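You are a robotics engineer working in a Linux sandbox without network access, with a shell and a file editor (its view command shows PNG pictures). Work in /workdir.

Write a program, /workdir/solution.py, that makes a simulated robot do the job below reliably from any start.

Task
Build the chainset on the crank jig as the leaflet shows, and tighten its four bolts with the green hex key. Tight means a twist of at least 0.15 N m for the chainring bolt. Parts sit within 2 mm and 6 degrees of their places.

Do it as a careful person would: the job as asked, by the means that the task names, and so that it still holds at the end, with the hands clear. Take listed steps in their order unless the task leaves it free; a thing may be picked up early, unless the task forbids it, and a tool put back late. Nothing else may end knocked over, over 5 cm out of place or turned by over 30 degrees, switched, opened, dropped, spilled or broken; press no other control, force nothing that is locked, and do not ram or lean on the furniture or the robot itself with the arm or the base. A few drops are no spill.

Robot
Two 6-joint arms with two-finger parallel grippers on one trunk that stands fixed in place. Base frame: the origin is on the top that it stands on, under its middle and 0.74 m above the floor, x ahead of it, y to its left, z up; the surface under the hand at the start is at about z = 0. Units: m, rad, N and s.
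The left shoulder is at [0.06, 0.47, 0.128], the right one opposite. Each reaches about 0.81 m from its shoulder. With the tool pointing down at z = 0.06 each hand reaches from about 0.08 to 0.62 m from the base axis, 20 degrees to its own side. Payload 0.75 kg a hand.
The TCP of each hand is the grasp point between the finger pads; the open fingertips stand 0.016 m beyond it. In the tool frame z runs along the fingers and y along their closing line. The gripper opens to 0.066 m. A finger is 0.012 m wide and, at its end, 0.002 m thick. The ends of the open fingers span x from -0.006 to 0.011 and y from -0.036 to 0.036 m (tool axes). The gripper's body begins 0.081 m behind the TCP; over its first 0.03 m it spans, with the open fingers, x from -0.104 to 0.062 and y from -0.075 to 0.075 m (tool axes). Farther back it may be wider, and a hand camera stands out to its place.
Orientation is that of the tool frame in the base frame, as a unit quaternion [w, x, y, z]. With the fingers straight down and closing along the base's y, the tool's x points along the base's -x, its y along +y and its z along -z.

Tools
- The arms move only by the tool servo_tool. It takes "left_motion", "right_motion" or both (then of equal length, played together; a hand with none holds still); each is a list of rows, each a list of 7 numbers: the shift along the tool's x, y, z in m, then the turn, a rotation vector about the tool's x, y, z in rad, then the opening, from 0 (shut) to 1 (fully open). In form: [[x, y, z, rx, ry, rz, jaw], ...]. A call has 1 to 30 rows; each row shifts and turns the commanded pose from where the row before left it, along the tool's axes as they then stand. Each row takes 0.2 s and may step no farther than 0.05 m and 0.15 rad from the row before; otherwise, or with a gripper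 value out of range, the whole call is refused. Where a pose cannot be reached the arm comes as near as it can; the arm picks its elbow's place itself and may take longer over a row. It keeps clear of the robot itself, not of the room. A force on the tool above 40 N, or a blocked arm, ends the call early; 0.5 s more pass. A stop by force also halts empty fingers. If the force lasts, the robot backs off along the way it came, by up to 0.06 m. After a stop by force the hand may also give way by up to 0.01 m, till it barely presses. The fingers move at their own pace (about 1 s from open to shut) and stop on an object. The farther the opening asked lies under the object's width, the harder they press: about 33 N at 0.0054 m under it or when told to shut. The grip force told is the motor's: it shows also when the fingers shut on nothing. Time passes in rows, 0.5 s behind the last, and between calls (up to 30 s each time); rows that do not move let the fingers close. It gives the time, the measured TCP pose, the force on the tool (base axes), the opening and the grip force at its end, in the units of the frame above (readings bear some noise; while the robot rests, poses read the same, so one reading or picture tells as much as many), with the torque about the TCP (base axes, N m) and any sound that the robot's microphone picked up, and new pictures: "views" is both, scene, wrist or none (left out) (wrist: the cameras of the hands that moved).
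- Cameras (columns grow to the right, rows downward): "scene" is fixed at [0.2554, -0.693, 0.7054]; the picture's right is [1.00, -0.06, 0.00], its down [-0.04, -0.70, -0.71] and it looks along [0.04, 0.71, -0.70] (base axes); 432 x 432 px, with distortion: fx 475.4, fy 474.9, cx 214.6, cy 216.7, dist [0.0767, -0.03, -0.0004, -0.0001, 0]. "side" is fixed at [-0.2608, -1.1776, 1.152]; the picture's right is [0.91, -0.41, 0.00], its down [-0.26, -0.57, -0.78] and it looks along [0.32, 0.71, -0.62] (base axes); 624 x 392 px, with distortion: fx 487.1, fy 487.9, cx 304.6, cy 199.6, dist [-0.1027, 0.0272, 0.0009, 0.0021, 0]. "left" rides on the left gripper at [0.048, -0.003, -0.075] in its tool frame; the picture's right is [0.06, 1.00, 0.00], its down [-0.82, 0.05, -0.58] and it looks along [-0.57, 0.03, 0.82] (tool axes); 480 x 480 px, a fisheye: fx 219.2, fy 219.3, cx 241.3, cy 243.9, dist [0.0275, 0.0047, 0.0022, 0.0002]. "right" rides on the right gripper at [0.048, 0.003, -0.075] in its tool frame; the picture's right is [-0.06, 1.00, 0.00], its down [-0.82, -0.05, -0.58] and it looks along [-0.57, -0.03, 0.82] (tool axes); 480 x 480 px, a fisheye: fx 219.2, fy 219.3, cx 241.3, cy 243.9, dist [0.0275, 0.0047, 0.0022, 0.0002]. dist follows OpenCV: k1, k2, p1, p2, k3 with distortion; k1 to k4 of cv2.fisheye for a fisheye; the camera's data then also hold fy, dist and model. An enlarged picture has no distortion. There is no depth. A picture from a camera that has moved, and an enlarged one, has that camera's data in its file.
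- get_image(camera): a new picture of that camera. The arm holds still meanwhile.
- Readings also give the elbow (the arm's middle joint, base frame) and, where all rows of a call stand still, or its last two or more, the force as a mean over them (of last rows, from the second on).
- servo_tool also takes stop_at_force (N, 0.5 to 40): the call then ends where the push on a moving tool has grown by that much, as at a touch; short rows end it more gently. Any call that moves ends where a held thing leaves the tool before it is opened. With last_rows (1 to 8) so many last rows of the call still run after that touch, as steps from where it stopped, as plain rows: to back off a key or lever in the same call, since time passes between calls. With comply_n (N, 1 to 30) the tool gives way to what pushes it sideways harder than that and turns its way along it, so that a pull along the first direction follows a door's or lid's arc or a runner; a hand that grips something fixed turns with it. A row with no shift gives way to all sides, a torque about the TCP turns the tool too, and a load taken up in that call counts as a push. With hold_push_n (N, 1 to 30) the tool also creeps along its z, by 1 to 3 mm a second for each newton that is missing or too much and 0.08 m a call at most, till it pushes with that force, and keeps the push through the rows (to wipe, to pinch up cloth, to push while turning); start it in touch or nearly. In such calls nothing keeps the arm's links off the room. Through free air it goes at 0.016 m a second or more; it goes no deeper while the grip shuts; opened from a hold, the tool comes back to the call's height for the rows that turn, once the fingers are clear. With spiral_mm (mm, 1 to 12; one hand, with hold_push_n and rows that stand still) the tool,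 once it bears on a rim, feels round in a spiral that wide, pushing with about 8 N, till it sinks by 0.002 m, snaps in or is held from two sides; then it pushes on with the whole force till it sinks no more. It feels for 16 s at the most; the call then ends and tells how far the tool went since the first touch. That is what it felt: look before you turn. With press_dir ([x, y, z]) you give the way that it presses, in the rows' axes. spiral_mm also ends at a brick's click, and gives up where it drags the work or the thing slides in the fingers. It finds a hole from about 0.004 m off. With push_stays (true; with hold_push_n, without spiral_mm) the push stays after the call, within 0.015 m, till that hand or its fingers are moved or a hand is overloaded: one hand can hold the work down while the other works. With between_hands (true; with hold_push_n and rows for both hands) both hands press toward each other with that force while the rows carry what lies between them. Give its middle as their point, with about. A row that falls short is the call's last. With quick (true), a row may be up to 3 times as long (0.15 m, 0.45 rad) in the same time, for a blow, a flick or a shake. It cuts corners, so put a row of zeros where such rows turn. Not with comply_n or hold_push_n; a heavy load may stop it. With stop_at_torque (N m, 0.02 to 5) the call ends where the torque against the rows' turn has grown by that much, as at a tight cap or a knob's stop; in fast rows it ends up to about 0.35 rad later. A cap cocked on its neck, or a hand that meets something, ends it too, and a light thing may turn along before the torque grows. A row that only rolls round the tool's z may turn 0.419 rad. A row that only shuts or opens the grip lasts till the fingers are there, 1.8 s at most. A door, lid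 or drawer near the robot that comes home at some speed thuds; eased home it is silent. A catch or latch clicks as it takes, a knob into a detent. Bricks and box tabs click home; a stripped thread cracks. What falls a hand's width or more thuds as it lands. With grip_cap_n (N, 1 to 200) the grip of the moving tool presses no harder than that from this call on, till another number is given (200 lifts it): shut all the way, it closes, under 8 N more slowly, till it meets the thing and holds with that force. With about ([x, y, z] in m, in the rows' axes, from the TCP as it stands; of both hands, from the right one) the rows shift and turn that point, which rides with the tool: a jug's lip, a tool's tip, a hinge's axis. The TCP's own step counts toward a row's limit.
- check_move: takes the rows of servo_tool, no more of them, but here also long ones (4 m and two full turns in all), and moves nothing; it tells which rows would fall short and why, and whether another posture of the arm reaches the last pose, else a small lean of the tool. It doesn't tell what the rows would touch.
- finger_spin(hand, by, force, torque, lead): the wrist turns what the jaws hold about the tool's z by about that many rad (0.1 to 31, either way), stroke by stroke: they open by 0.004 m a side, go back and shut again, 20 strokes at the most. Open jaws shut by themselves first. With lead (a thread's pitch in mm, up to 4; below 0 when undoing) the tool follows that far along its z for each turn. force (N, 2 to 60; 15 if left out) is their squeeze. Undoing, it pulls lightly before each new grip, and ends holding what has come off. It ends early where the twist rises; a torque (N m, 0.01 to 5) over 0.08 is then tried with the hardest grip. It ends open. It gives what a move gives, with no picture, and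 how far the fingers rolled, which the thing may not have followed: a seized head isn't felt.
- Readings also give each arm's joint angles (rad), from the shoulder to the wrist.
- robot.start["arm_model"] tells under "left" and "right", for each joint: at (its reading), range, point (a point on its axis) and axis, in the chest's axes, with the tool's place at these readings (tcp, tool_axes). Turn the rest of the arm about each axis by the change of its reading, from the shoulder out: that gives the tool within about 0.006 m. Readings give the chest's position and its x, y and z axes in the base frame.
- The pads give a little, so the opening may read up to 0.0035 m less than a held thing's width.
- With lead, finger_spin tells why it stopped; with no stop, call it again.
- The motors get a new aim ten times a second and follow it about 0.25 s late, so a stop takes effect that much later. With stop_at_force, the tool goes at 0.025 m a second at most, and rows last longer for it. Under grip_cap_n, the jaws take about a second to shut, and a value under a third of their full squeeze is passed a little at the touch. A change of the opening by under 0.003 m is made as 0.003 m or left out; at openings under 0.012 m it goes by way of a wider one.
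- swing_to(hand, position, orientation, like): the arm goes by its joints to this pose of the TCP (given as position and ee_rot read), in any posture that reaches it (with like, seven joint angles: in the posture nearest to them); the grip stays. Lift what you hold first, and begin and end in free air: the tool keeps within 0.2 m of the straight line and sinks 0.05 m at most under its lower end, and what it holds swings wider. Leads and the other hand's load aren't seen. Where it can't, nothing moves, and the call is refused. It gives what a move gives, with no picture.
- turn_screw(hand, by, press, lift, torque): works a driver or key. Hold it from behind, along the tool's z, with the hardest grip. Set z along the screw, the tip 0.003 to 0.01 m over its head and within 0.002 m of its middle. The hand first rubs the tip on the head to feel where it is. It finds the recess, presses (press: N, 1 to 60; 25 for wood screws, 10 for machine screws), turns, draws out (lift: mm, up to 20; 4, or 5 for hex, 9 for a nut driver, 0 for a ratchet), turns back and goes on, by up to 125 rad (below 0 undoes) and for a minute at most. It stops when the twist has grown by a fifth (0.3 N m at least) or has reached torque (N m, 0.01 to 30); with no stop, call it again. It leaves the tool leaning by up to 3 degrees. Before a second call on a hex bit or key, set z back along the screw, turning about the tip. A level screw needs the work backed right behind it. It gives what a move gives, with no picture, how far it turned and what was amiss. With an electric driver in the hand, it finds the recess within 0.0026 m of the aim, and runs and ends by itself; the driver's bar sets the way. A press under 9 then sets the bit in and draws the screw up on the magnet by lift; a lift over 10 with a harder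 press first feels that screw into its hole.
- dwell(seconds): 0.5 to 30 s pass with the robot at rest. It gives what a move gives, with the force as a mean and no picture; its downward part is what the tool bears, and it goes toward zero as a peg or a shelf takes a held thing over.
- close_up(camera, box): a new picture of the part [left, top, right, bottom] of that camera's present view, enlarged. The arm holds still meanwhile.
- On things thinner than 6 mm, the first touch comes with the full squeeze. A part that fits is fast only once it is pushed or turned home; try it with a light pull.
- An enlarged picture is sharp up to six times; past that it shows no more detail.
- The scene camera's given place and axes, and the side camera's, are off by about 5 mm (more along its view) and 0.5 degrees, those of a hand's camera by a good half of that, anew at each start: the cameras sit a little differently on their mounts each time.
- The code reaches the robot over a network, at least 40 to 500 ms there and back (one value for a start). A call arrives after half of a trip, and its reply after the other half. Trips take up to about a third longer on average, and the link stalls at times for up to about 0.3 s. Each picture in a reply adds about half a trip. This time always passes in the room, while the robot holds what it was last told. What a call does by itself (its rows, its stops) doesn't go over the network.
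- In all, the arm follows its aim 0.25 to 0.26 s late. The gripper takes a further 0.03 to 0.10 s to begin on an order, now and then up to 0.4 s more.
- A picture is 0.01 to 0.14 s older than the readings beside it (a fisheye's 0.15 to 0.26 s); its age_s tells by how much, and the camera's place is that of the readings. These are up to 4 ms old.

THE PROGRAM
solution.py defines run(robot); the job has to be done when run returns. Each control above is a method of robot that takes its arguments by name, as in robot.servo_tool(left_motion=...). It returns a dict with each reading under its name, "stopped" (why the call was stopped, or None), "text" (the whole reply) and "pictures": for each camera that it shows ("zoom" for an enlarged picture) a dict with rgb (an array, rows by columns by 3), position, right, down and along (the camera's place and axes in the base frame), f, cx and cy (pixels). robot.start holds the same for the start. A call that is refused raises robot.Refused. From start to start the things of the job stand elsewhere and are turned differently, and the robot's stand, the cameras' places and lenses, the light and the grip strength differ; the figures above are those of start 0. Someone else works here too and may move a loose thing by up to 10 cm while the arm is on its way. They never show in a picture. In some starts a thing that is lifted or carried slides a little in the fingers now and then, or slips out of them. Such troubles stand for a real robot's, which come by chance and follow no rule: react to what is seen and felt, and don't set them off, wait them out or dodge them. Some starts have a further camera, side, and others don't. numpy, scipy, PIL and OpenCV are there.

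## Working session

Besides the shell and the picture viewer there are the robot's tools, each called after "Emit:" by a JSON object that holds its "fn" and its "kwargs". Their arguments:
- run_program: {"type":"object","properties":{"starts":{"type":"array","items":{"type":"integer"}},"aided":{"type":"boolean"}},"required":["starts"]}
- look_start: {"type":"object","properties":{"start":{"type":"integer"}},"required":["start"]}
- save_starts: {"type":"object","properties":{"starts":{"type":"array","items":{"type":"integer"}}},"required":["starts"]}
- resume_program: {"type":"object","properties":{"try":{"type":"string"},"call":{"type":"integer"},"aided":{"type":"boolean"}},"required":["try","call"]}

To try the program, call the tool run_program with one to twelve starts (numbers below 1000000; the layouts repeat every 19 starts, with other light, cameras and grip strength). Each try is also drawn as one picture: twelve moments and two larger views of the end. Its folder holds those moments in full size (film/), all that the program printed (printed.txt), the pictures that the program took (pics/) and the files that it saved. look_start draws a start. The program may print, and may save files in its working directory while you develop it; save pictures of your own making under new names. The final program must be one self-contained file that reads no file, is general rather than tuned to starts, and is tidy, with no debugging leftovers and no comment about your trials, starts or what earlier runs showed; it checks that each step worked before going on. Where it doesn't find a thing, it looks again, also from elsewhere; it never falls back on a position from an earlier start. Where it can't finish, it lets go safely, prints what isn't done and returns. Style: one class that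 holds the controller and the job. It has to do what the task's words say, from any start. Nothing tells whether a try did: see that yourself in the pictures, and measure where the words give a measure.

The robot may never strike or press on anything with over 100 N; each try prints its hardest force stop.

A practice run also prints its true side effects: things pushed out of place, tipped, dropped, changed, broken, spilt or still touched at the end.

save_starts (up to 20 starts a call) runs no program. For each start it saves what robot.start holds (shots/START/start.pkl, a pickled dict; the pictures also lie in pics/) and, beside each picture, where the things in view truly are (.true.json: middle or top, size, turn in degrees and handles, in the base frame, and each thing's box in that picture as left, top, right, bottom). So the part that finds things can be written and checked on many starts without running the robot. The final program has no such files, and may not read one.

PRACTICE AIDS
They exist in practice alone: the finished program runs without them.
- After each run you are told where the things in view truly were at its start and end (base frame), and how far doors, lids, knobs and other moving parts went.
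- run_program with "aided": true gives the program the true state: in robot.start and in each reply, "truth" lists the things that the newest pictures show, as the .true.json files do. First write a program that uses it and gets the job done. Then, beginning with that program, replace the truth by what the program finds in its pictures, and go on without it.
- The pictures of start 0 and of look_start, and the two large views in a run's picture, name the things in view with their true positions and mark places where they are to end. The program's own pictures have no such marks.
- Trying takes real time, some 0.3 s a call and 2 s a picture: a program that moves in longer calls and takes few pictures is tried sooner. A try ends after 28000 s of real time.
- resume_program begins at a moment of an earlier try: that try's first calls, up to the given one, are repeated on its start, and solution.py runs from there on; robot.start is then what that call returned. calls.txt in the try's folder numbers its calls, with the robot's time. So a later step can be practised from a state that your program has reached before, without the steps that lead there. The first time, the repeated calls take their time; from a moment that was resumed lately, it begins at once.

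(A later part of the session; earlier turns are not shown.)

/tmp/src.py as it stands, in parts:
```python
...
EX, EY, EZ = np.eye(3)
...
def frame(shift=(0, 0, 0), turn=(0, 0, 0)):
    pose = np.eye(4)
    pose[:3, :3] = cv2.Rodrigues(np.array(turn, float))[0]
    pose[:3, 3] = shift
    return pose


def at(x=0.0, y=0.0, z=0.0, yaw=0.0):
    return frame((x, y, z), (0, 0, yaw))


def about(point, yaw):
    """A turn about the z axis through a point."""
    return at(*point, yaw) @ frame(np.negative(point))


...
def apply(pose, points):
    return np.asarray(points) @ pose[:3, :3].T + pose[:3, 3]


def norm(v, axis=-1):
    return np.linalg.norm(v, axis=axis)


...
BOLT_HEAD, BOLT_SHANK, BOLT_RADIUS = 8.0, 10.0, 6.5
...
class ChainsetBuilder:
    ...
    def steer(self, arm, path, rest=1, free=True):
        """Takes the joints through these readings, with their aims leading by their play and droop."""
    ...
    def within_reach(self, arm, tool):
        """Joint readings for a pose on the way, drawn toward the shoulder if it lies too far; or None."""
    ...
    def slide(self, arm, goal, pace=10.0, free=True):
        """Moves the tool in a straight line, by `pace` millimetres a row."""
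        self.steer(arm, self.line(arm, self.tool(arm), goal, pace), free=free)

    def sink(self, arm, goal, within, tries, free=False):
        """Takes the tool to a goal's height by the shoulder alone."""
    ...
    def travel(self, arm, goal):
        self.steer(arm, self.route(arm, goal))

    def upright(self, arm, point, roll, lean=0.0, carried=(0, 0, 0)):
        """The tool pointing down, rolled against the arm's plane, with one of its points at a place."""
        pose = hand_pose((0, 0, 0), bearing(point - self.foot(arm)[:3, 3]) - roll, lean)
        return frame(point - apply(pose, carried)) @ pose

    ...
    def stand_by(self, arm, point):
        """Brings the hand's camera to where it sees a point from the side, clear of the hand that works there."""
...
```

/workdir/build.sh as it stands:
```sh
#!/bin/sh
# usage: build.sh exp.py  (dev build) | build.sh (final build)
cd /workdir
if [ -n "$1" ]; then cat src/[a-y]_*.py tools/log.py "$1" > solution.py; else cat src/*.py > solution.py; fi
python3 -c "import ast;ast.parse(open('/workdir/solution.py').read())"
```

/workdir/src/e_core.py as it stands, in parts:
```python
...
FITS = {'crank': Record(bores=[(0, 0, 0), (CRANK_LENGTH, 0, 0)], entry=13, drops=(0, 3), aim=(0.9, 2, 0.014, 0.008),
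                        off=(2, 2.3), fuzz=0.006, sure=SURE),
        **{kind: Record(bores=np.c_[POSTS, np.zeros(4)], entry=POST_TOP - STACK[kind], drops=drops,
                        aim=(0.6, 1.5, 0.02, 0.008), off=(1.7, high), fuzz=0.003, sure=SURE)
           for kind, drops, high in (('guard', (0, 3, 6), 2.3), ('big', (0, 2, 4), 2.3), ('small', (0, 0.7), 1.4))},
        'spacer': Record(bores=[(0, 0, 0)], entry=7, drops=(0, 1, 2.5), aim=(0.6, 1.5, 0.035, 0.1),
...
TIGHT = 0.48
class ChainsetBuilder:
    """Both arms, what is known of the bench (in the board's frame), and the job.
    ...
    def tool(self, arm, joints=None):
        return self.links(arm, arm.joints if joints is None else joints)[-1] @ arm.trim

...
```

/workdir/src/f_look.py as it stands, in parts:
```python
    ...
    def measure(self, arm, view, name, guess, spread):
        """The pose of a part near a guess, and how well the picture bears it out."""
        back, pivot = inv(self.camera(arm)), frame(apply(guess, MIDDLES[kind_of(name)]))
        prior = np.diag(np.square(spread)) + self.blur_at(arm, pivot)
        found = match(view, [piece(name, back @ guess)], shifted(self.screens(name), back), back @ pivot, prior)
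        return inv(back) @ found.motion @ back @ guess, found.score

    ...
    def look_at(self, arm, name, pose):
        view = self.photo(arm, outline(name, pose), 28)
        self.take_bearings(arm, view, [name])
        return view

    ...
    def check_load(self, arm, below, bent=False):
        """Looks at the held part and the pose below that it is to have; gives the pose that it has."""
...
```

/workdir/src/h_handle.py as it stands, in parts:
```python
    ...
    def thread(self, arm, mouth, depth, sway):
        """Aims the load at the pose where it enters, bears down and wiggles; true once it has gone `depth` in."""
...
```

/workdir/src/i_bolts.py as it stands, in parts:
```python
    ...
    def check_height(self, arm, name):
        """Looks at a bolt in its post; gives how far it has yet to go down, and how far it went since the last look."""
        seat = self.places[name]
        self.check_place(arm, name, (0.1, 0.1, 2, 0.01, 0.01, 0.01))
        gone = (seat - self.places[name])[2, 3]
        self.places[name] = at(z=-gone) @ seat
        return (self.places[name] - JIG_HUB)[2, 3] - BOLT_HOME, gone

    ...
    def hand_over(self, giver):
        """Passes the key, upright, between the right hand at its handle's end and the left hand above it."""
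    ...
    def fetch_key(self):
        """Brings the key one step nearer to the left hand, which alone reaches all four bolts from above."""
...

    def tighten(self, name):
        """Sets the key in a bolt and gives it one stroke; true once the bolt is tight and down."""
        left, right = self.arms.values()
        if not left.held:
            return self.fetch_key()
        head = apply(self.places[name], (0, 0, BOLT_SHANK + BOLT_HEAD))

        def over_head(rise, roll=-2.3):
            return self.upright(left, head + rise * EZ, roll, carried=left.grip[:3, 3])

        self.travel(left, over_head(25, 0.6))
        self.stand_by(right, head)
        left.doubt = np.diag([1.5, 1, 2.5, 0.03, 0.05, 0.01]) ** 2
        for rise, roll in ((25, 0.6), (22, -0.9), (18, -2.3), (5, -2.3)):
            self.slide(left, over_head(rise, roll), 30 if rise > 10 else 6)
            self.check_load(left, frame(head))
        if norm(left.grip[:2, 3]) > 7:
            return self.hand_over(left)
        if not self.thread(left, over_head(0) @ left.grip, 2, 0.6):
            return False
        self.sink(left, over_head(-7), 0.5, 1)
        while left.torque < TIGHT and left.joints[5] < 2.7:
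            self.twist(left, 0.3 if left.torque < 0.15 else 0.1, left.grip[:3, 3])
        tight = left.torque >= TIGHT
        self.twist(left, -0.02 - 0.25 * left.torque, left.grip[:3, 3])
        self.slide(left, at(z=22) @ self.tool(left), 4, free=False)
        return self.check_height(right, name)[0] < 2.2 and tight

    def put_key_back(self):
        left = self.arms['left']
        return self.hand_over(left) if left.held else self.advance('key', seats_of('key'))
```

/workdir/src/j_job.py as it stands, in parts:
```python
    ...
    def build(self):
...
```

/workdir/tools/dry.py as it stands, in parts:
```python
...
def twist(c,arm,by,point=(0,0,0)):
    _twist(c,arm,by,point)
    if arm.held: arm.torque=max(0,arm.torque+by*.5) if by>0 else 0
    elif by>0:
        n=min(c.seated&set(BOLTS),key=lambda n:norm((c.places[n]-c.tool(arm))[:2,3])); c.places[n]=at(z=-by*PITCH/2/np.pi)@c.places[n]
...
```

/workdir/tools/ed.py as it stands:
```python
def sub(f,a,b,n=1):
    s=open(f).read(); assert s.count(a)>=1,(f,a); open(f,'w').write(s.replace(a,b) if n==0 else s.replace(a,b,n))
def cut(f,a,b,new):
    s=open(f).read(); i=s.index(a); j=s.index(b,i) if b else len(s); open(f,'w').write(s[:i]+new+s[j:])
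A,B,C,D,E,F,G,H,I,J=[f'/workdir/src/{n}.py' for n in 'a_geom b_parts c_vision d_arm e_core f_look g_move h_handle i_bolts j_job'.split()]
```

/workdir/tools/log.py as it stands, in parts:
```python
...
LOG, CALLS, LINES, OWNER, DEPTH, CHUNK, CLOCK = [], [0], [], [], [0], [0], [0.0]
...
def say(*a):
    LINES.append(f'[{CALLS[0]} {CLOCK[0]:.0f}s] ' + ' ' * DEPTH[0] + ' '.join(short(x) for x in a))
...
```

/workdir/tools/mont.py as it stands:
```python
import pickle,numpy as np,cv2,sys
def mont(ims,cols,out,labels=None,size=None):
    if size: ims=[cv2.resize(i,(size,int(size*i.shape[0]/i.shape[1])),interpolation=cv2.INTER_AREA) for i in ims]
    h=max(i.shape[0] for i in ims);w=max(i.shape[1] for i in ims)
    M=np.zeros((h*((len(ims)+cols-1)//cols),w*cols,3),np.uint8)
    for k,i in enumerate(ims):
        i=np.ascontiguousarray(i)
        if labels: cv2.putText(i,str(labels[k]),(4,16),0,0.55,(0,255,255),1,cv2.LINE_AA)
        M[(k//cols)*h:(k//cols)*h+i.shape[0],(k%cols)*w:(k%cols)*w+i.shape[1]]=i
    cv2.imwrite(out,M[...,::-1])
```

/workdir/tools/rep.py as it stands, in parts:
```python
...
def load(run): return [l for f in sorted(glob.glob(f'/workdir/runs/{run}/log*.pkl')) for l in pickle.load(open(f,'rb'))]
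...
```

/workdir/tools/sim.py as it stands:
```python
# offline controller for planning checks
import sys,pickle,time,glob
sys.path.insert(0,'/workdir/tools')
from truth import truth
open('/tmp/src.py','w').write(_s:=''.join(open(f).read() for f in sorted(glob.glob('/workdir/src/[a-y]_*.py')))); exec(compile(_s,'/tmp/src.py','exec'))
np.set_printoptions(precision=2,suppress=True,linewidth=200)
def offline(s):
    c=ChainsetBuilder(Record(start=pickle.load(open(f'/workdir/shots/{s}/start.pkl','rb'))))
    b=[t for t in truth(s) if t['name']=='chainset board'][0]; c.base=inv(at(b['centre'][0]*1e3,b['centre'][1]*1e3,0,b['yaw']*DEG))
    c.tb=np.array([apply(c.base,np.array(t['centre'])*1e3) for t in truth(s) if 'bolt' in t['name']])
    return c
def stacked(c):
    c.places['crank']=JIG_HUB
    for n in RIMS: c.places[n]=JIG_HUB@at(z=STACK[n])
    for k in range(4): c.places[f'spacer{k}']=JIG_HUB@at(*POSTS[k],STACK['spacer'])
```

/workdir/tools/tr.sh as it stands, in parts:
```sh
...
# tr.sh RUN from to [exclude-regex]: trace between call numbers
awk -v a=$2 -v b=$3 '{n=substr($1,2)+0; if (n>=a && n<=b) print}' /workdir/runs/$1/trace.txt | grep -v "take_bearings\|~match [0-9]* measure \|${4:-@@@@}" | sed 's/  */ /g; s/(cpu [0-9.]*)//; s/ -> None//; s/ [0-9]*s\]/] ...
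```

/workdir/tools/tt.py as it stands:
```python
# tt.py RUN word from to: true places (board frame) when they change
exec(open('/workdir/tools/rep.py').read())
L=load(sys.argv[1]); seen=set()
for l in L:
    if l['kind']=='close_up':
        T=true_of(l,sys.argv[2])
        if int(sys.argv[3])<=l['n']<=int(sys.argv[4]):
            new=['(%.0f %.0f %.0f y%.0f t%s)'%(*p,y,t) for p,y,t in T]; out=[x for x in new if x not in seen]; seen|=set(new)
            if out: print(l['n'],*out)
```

```bash
cd /workdir && for s in 5 8 16; do echo == $s; sed -n '/tightening bolt0/,$p' runs/024_start$s/trace.txt | sed -n '/stand_by/,$p' | grep -v "~match\|travel\|check_load\|measure " | sed 's/  */ /g; s/(cpu [0-9.]*)//' | cut -c1-130 | awk '/twist 0.30 torque -?0.0/{n++; if(n%5) next} {print}' | head -$((s==16?75:s==8?95:40)); done
```

```text
== 5
[293 567s] stand_by right True [159.08 -49.27 119.79]
[296 568s] grip right key [ -0.83 0.63 97.93 126.85 127.3 -0.3 ]
[299 572s] grip right key [ -1.34 0.53 97.79 126.6 126.96 0.67]
[302 577s] grip right key [ -1.37 0.73 97.79 126.61 126.94 0.76]
[305 579s] grip right key [ -1.41 0.73 97.66 126.56 126.93 0.84]
[305 579s] >thread left <-8.1 -48.1 80.7 y-108 t0.9> 2 0.60
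[307 582s] settle left True 2 [0.3 0.39 2.45]
[309 585s] sink left 2 [1.35 1.26 4.63] F (-1.80 2.00 4.70)
[312 592s] grip right key [ -1.07 0.86 97.75 126.65 126.99 0.56]
[312 592s] =thread True
[313 594s] sink left 1 [ 1.64 -0.12 2.26] F (-1.40 3.80 2.00)
[318 602s] twist 0.30 torque -0.01 roll -0.81 <-6.9 -49.6 173.0 y-103 t179.8>
[323 610s] twist 0.30 torque 0.04 roll 0.70 <-10.0 -47.7 172.5 y171 t179.8>
[328 619s] twist 0.30 torque 0.06 roll 2.20 <-9.3 -45.7 172.6 y85 t179.7>
[329 620s] twist 0.30 torque 0.30 roll 2.49 <-8.9 -45.9 172.6 y69 t179.7>
[330 621s] twist 0.10 torque 0.33 roll 2.59 <-8.7 -45.8 172.6 y63 t179.7>
[331 623s] twist 0.10 torque 0.64 roll 2.66 <-8.6 -46.0 172.6 y58 t179.7>
[332 624s] twist -0.18 torque -0.03 roll 2.53 <-8.6 -45.9 172.6 y66 t179.7>
[334 626s] MISHAP bolt0 is no longer where it was in check_height
[334 626s] >recover
[338 632s] >tighten bolt0
[338 632s] CHECKPOINT 5 tightening bolt2
[340 641s] >lay_down left ()
[345 660s] sink left 2 [ 6.23 2.55 37.19] F (-6.10 10.80 26.30)
[345 660s] >let_go left
[346 662s] MISHAP the left arm did not finish a move in set_jaw
[346 662s] >recover
Traceback (most recent call last):
 File "solution.py", line 1986, in run
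 try: body(Spy(robot))
 ~~~~^^^^^^^^^^^^
 File "solution.py", line 1994, in body
 ChainsetBuilder(robot).build()
 ~~~~~~~~~~~~~~~~~~~~~~~~~~~~^^
 File "solution.py", line 1861, in build
 self.persist(*to_do[0][1:])
 ~~~~~~~~~~~~^^^^^^^^^^^^^^^
 File "solution.py", line 1969, in persist
 checkpoint(self, '%d %s' % (self.step_no, ([s[0] for s in self.steps()] + ['end'] * 9)[self.step_no])); return _persist(self, ste
 ~~~~~~~~^^^^^^^^^^^^^^^^^^^
== 8
[299 685s] stand_by right True [153.14 -65.38 126.23]
[302 687s] grip right key [ 1.66 2.4 97.68 125.97 126.91 -1.77]
[305 692s] grip right key [ 1.12 2.25 97.44 125.82 126.5 -0.73]
[308 697s] grip right key [ 1.09 2.36 97.5 125.95 126.63 -0.43]
[311 700s] grip right key [ 1.11 2.38 97.52 126. 126.7 -0.3 ]
[311 700s] >thread left <-8.1 -48.1 81.5 y-111 t1.3> 2 0.60
[314 706s] settle left True 3 [0.29 0.29 2.09]
[316 710s] sink left 2 [0.72 0.83 3.07] F (-0.30 0.90 1.30)
[319 716s] grip right key [ 1.49 2.03 97.5 126.09 126.83 -0.51]
[319 716s] =thread True
[320 719s] sink left 1 [0.23 0.26 1.36] F (-0.30 2.80 1.40)
[325 729s] twist 0.30 torque 0.03 roll -0.78 <-6.7 -47.7 173.0 y-106 t179.3>
[327 733s] twist 0.30 torque 0.17 roll -0.19 <-6.5 -49.4 172.8 y-140 t179.2>
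[328 734s] twist 0.10 torque 0.18 roll -0.10 <-6.5 -49.7 172.9 y-145 t179.2>
[329 736s] twist 0.10 torque 0.25 roll -0.00 <-6.6 -49.7 172.8 y-151 t179.0>
[330 737s] twist 0.10 torque 0.31 roll 0.09 <-6.7 -49.8 172.8 y-156 t179.1>
[331 739s] twist 0.10 torque 0.37 roll 0.18 <-6.9 -49.9 172.8 y-161 t179.1>
[332 740s] twist 0.10 torque 0.56 roll 0.27 <-6.9 -49.8 172.7 y-166 t179.1>
[333 742s] twist -0.16 torque -0.01 roll 0.16 <-6.8 -50.1 172.4 y-160 t179.1>
[335 744s] check_height right bolt0 -> (-0.48 1.83) 
[335 744s] =tighten True
[335 744s] CHECKPOINT 5 tightening bolt2
[335 744s] >tighten bolt2
[337 750s] stand_by right True [161.12 -46.7 124.23]
[340 751s] grip right key [ 2.59 1.19 97.92 -126.83 -127.65 0.81]
[343 756s] grip right key [ 1.17 1.04 97.93 126.73 127.64 -0.48]
[346 761s] grip right key [ 1.09 0.78 97.42 126.82 127.57 -0.3 ]
[349 764s] grip right key [ 1.07 0.65 97.22 126.86 127.47 -0.3 ]
[349 764s] >thread left <-61.9 -101.9 81.0 y-114 t0.3> 2 0.60
[350 767s] settle left True 1 [ 0.33 -0.02 2.83]
[352 771s] sink left 2 [0.09 0.23 3.51] F (-1.00 -0.30 3.80)
[355 778s] grip right key [ 1.64 0.4 97.34 -126.89 -127.47 0.67]
[355 778s] =thread True
[356 781s] sink left 1 [ 0.23 -0.02 3.63] F (-1.10 1.30 1.90)
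[360 789s] twist 0.30 torque 0.00 roll -1.07 <-61.7 -101.3 173.3 y-92 t179.7>
[365 798s] twist 0.30 torque 0.02 roll 0.43 <-61.7 -102.6 173.1 y-178 t179.5>
[370 807s] twist 0.30 torque 0.02 roll 1.92 <-62.1 -102.8 172.4 y96 t179.7>
[373 813s] twist 0.30 torque 0.25 roll 2.81 <-62.0 -102.2 172.3 y45 t179.9>
[374 814s] twist -0.08 torque -0.01 roll 2.75 <-62.2 -102.0 172.2 y49 t179.9>
[376 817s] check_height right bolt2 -> (-0.55 1.32) 
[376 817s] =tighten False
[376 817s] >tighten bolt2
[377 824s] stand_by right True [160.95 -47.19 126.03]
[380 825s] grip right key [ 1.4 0. 97.78 -126.49 -127.08 0.1 ]
[383 830s] grip right key [ 0.14 -0.16 97.7 126.83 127.66 1.36]
[386 836s] grip right key [ 0.08 -0.42 97.26 126.83 127.53 1.24]
[389 839s] grip right key [ 0.04 -0.49 97.16 126.81 127.42 1.15]
[389 839s] >thread left <-61.9 -101.9 79.7 y-114 t0.8> 2 0.60
[393 846s] settle left True 4 [0.78 0.56 3.66]
[395 849s] sink left 2 [1.36 0.69 3.63] F (-0.80 0.20 2.80)
[398 856s] grip right key [ 0.18 -0.35 96.62 126.89 127.37 0.89]
[401 865s] grip right key [ 0.64 -0.18 96.64 126.91 127.41 0.21]
[401 865s] =thread True
[402 868s] sink left 1 [0.8 0.56 2.85] F (1.20 0.30 1.40)
[403 870s] twist 0.30 torque 0.65 roll -2.03 <-62.0 -100.7 171.5 y-37 t179.6>
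[404 871s] twist -0.18 torque 0.02 roll -2.16 <-61.8 -100.6 171.5 y-30 t179.7>
[406 874s] MISHAP bolt2 is no longer where it was in check_height
[406 874s] >recover
[410 881s] >tighten bolt2
[410 881s] CHECKPOINT 6 putting the key back
[411 886s] >lay_down left ()
[416 900s] sink left 2 [-2.77 4.23 3.99] F (0.80 -0.10 7.10)
[416 900s] >let_go left
[417 901s] jaw left 38.90 -> 38.90 F 0.20
[419 905s] jaw left 46 -> 45.80 F 0.00
Traceback (most recent call last):
 File "solution.py", line 1986, in run
 try: body(Spy(robot))
 ~~~~^^^^^^^^^^^^
 File "solution.py", line 1994, in body
 ChainsetBuilder(robot).build()
 ~~~~~~~~~~~~~~~~~~~~~~~~~~~~^^
 File "solution.py", line 1861, in build
 self.persist(*to_do[0][1:])
 ~~~~~~~~~~~~^^^^^^^^^^^^^^^
 File "solution.py", line 1969, in persist
 checkpoint(self, '%d %s' % (self.step_no, ([s[0] for s in self.steps()] + ['end'] * 9)[self.step_no])); return _persist(self, ste
 ~~~~~~~~^^^^^^^^^^^^^^^^^^^
 File "solution.py", line 1661, in persist
 if step(*args):
 ~~~~^^^^^^^
 File "solution.py", line 1940, in wrapped
 try: out = f(self, *a, **k)
 ~^^^^^^^^^^^^^^^
 File "solution.py", line 1770, in tighten
 head = apply(self.places[name], (0, 0, BOLT_SHANK + BOLT_HEAD))
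 ~~~~~~~~~~~^^^^^^
KeyError: 'bolt2'

== 16
[295 686s] stand_by right True [150.27 -68.97 123.61]
[298 687s] grip right key [ 1.66 1.49 100.56 127.4 126.97 -1.49]
[301 693s] grip right key [ -1.96 0.3 97.37 127.24 125.83 1.15]
[304 698s] grip right key [ -1.99 0.47 96.6 127.08 125.97 1.24]
[307 702s] grip right key [ -1.89 0.54 96.27 126.99 126.12 1.26]
[307 702s] >thread left <-8.1 -48.1 80.6 y-108 t1.3> 2 0.60
[308 705s] settle left True 1 [-0.13 0.58 2.15]
[310 709s] sink left 2 [1.03 1.43 4.77] F (-0.60 0.20 3.60)
[313 716s] grip right key [ -1.13 0.55 96.33 127.36 126.48 0.96]
[313 716s] =thread True
[314 720s] sink left 1 [-0.5 -0.09 3.11] F (-0.50 0.70 3.40)
[315 722s] twist 0.30 torque 0.31 roll -2.05 <-7.2 -47.7 172.1 y-35 t179.9>
[316 723s] twist 0.10 torque 0.40 roll -1.96 <-7.2 -47.7 172.1 y-41 t179.9>
[317 725s] twist 0.10 torque 0.68 roll -1.88 <-7.2 -47.6 172.1 y-45 t179.9>
[318 726s] twist -0.19 torque -0.01 roll -2.02 <-6.9 -48.2 171.9 y-37 t179.8>
[320 728s] check_height right bolt0 -> (-0.45 0.88) 
[320 728s] =tighten True
[320 728s] CHECKPOINT 5 tightening bolt2
[320 728s] >tighten bolt2
[323 740s] stand_by right True [155.62 -50.52 120.69]
[326 742s] grip right key [ -0.99 0.28 96.16 127.63 126.89 0.77]
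[329 747s] grip right key [ -1.43 0.22 96.42 -127.44 -126.92 -0.38]
[332 753s] grip right key [ -1.4 0.06 95.92 -127.49 -127.01 -0.26]
[335 756s] grip right key [ -1.35 -0.04 95.72 -127.54 -127. -0.21]
[335 756s] >thread left <-61.9 -101.9 81.1 y-111 t0.1> 2 0.60
[336 760s] settle left True 1 [0.64 0.29 4.25]
[337 762s] sink left 1 [1.43 1.24 0.31] F (-0.70 0.70 -0.20)
[340 769s] grip right key [ -0.8 -0.11 95.82 -127.38 -126.79 0.06]
[340 769s] =thread True
[341 772s] sink left 1 [ 1.26 -0.86 2.46] F (-0.80 0.60 2.80)
[346 782s] twist 0.30 torque 0.05 roll -0.85 <-61.2 -105.2 172.0 y-107 t179.6>
[351 791s] twist 0.30 torque -0.01 roll 0.66 <-64.2 -103.8 171.6 y167 t179.6>
[356 801s] twist 0.30 torque 0.14 roll 2.15 <-63.6 -100.6 171.0 y81 t179.7>
[357 803s] twist 0.30 torque 0.33 roll 2.44 <-62.8 -100.2 171.0 y65 t179.7>
[358 804s] twist 0.10 torque 0.34 roll 2.53 <-62.6 -100.2 171.0 y59 t179.7>
[359 806s] twist 0.10 torque 0.69 roll 2.61 <-62.7 -99.9 171.0 y55 t179.8>
[360 808s] twist -0.19 torque -0.03 roll 2.48 <-62.5 -100.3 171.0 y62 t179.6>
[362 810s] check_height right bolt2 -> (-0.46 1.32) 
[362 810s] =tighten True
[362 810s] CHECKPOINT 6 putting the key back
[362 810s] >hand_over left
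[374 838s] settle right True 2 [0.64 0.01 0.72]
[375 840s] jaw right 0 -> 18.90 F 33.10
[376 842s] jaw left 36 -> 35.80 F 0.10
[381 856s] grip right key [ 28.28 -93.63 15.59 -73.5 61.71 61.73]
[381 856s] >fit_on right ((<345.0 -10.0 12.0 y0 t0.0> 0))
[381 856s] >approach right ((<345.0 -10.0 12.0 y0 t0.0> 0)) (0) 49
[383 863s] grip right key [ 28.36 -93.52 15.4 -73.54 61.61 61.73]
[383 863s] =approach place(0.06 <345.0 -10.0 12.0 y0 t0.0> drop 0)
[385 866s] grip right key [ 28.4 -93.46 15.24 -73.53 61.5 61.72]
[385 866s] >thread right <345.0 -10.0 47.0 y0 t0.0> 1.60 0.01
[386 868s] settle right True 1 [0.12 1.4 3.92]
[388 872s] sink right 2 [-0.24 2.14 0.47] F (1.40 -0.20 0.40)
[389 872s] grip right key [ 28.39 -93.45 15.12 -73.47 61.45 61.69]
[389 872s] =thread True
[390 876s] >let_go right
[391 878s] jaw right 34.90 -> 34.90 F 0.10
[393 882s] jaw right 46 -> 45.80 F 0.10
[394 882s] check_seat right key <345.0 -10.0 12.0 y0 t0.0> -> True 
[394 882s] =fit_on True
[394 882s] CHECKPOINT 7 checking the chainset
[395 890s] hover [ 15. -75. 44.] 230 -> right 
[396 890s] check_seat right crank <-35.0 -75.0 38.0 y0 t0.0> -> True 
[396 890s] CHECKPOINT 8 end
```

```bash
cd /workdir && export OMP_NUM_THREADS=1; python3 tools/ov.py 024_start5 305r 312r 334r; for w in crank\ arm key; do python3 tools/tt.py 024_start5 "$w" 305 334;  python3 tools/tt.py 024_start8 "$w" 389 406; done; python3 - <<'EOF'
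exec(open('/workdir/tools/rep.py').read())
for run,ns in (('024_start5',(331,332,333)),('024_start8',(332,333,334,374,375,403,404,405)),('024_start16',(318,319,360,361))):
  for l in load(run):
    if l['kind']=='servo_tool' and l['n'] in ns: r=l['r']; print(l['n'],r['left_contact_force'],r['left_moment'],r['left_position'],r['left_opening'],r['text'].split('sound')[1][:60] if 'sound' in r['text'] else '')
EOF
```

```text
305 (36 -75 55 y0 t0)
311 (37 -75 55 y0 t0)
334 (37 -75 70 y2 t2)
389 (36 -75 55 y0 t0)
406 (38 -73 68 y-2 t6)
305 (-7 -48 138 y-17 t0)
311 (-7 -48 128 y-17 t1)
334 (-9 -49 143 y67 t1)
389 (-61 -103 135 y-24 t1)
397 (-61 -103 130 y-23 t1)
400 (-61 -102 128 y-22 t0)
406 (-58 -99 148 y-27 t1)
331 [0.0, 1.1, 3.8] [0.04, -0.05, 0.64] [0.2664, 0.0482, 0.1748] 0.0152 
332 [-1.4, 1.3, 2.4] [0.04, 0.04, -0.03] [0.2664, 0.0481, 0.1748] 0.0152 
333 [-0.1, -0.8, -5.8] [-0.06, -0.09, -0.03] [0.2649, 0.0489, 0.1915] 0.0149 
332 [2.2, -3.4, 5.0] [0.02, -0.02, 0.56] [0.285, 0.0253, 0.173] 0.0159 
333 [2.7, -3.5, 8.8] [0.07, -0.02, -0.01] [0.2847, 0.0253, 0.1727] 0.0151 
334 [-2.1, 6.5, -3.9] [-0.13, -0.02, -0.01] [0.2833, 0.025, 0.1945] 0.0151 
374 [-0.2, -0.2, 0.3] [-0.1, -0.04, -0.01] [0.2322, 0.0816, 0.1729] 0.0148 
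375 [0.0, -0.7, -3.0] [-0.11, -0.05, -0.02] [0.2321, 0.0813, 0.1946] 0.0148 
403 [-1.2, 0.4, 1.8] [0.04, 0.1, 0.65] [0.2348, 0.0828, 0.1729] 0.0165 
404 [-1.5, 1.9, 1.5] [-0.1, 0.0, 0.02] [0.2347, 0.0827, 0.1728] 0.0151 
405 [1.3, -4.0, -6.7] [-0.23, -0.17, 0.29] [0.236, 0.0803, 0.1942] 0.0151 
318 [0.3, -0.5, 3.3] [-0.06, 0.04, -0.01] [0.2933, 0.0148, 0.1721] 0.015 
319 [-3.7, 7.0, -3.7] [-0.11, -0.08, -0.05] [0.2925, 0.016, 0.193] 0.015 
360 [0.2, 1.5, 4.3] [0.05, -0.01, -0.03] [0.2409, 0.0725, 0.1714] 0.015 
361 [-0.6, 0.1, -2.9] [-0.08, -0.06, -0.01] [0.2402, 0.0725, 0.1911] 0.015 
```

View /workdir/pics/ov.png

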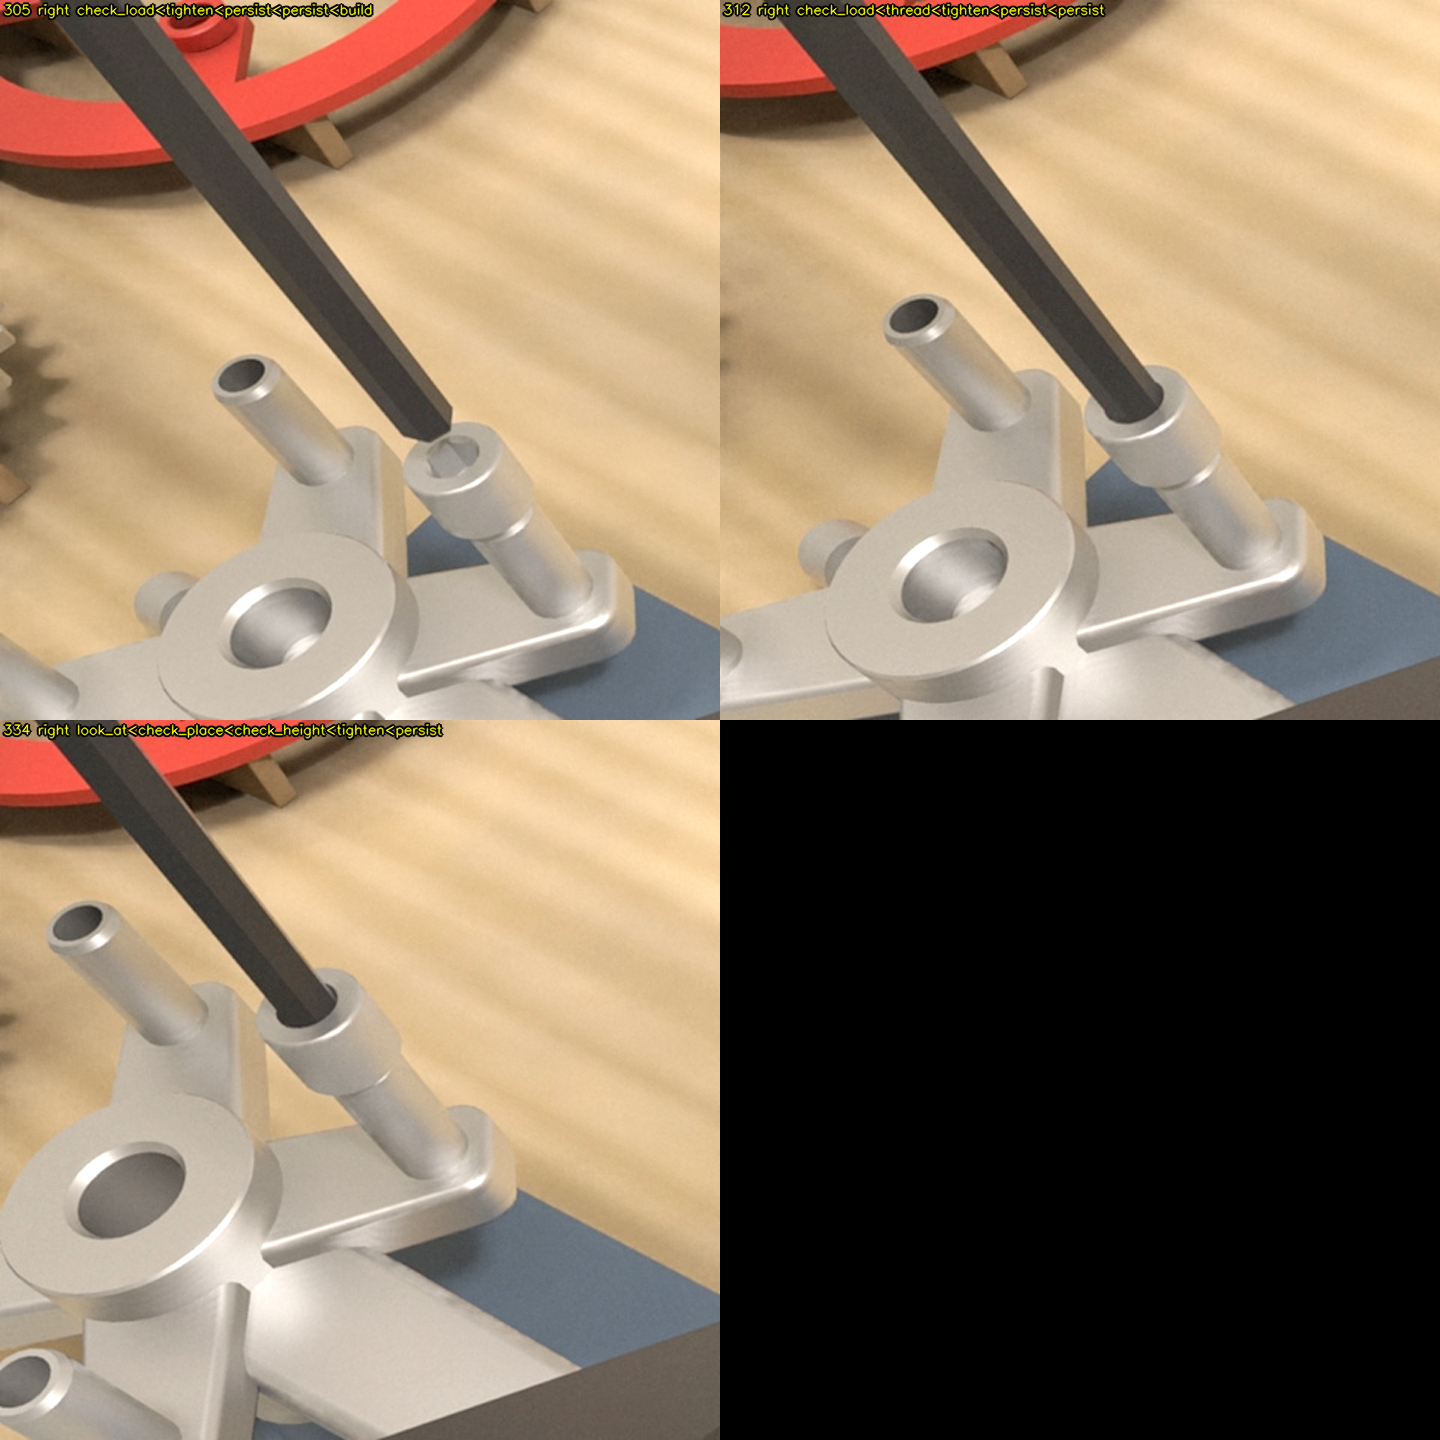

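```bash
cd /workdir && python3 - <<'EOF'
exec(open('/workdir/tools/ed.py').read())
sub(I,"(0.1, 0.1, 2, 0.01, 0.01, 0.01)","(0.1, 0.1, 3, 0.01, 0.01, 0.01)")
cut(I,"    def tighten(","    def put_key_back",'''    def draw_key(self, name):
        """Eases the key off and draws it out, watching that the chainset does not come up with it."""
        left, right = self.arms.values()
        seat, tip = self.places[name], left.grip[:3, 3]
        for _ in range(8):
            for _ in range(10):
                if left.torque > -0.08:
                    self.twist(left, -0.05 - 0.2 * max(left.torque, 0), tip)
            self.twist(left, 0.06, tip)
            low = self.tool(left)
            self.slide(left, at(z=8) @ low, 1.5, free=False)
            pose, score = self.measure(right, self.look_at(right, name, seat), name, seat, (0.5, 0.5, 3, 0.02, 0.02, 0.01))
            if score > FITS['bolt'].sure and (pose - seat)[2, 3] < 1.2:
                return self.slide(left, at(z=22) @ low, 4, free=False)
            self.slide(left, at(z=-2) @ low, 2, free=False)
        raise RuntimeError('the key sticks')

    def tighten(self, name):
        """Sets the key in a bolt and gives it one stroke; true once the bolt is tight and down."""
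        left, right = self.arms.values()
        if name not in self.seated:
            raise RuntimeError(f'{name} is out of its place')
        if not left.held:
            return self.fetch_key()
        head = apply(self.places[name], (0, 0, BOLT_SHANK + BOLT_HEAD))

        def over_head(rise, roll=-2.3):
            return self.upright(left, head + rise * EZ, roll, carried=left.grip[:3, 3])

        self.travel(left, over_head(25, 0.6))
        self.stand_by(right, head)
        left.doubt = np.diag([1.5, 1, 2.5, 0.03, 0.05, 0.01]) ** 2
        for rise, roll in ((25, 0.6), (22, -0.9), (18, -2.3), (5, -2.3)):
            self.slide(left, over_head(rise, roll), 30 if rise > 10 else 6)
            self.check_load(left, frame(head))
        if norm(left.grip[:2, 3]) > 7:
            return self.hand_over(left)
        if not self.thread(left, over_head(0) @ left.grip, 2, 0.6):
            return False
        self.sink(left, over_head(-7), 0.5, 1)
        while left.torque < TIGHT and left.joints[5] < 2.7:
            self.twist(left, 0.3 if left.torque < 0.15 else 0.1, left.grip[:3, 3])
        tight = left.torque >= TIGHT
        self.draw_key(name)
        return self.check_height(right, name)[0] < 2.2 and tight

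''')
EOF
cat > exp.py <<'EOF'
_draw = ChainsetBuilder.draw_key
def crank_z(c, name):
    right = c.arms['right']; seat = c.places[name]
    pose, score = c.measure(right, c.look_at(right, name, seat), name, seat, (0.5, 0.5, 3, 0.02, 0.02, 0.01))
    T = [l for l in LOG if l['kind'] == 'close_up'][-1:]
    T = T[0]['r']['truth'] if T else []
    z = {t['name']: t['centre'][2] * 1e3 for t in T}
    return z.get('crank arm', 55) - 55, z.get('hex key', 0) - 128, float((pose - seat)[2, 3]), float(score)
def draw(c, name):
    left, right = c.arms.values(); tip = left.grip[:3, 3]
    if left.torque < TIGHT: return _draw(c, name)
    variants = list('ABCDEABCDE'); k = int(name[-1]); variants = variants[k:k + 5]
    stuck = False; n = 0
    while variants or stuck:
        v = variants.pop(0) if not stuck else 'BCED'[n % 4]; n += 1
        if n > 14: raise RuntimeError('sticks')
        if v == 'A': c.twist(left, -0.02 - 0.25 * left.torque, tip)
        else:
            for _ in range(10):
                if left.torque > (-0.08 if v != 'E' else -0.13): c.twist(left, -0.04 - 0.2 * max(left.torque, 0), tip)
            c.twist(left, 0.06 if v != 'E' else 0.09, tip)
        low = c.tool(left)
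        if v == 'D': c.sink(left, at(z=8) @ low, 0.5, 1)
        elif v == 'C':
            p = apply(low, tip)
            c.steer(left, [c.within_reach(left, at(z=8 * (i + 1) / 12) @ about(p, 0.05 * np.sin((i + 1) * np.pi / 2)) @ low) for i in range(12)], free=False)
        else: c.slide(left, at(z=8) @ low, 1.5, free=False)
        res = crank_z(c, name); say('DRAW', name, v, 'rec' if stuck else 'new', *map(float, res), 'rise', float((c.tool(left) - low)[2, 3]), c.robot.last['left_contact_force'], left.torque)
        stuck = res[0] > 0.6
        if stuck: c.slide(left, at(z=-2) @ low, 2, free=False)
        elif variants:
            c.slide(left, at(z=-2.5) @ low, 2, free=False)
            if crank_z(c, name)[1] > 1.5:
                c.twist(left, -0.3, tip)
                if not c.thread(left, at(z=4) @ about(apply(low, tip), 0.2) @ low @ left.grip, 2, 0.25): say('NOT IN'); break
            while left.torque < TIGHT and left.joints[5] < 3.0: c.twist(left, 0.1, tip)
    c.slide(left, at(z=22) @ low, 4, free=False)
ChainsetBuilder.draw_key = draw
def body(robot):
    ChainsetBuilder(robot).build()
EOF
cp exp.py tools/exp_draw.py; ./build.sh exp.py
```

```text
(no output)
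```

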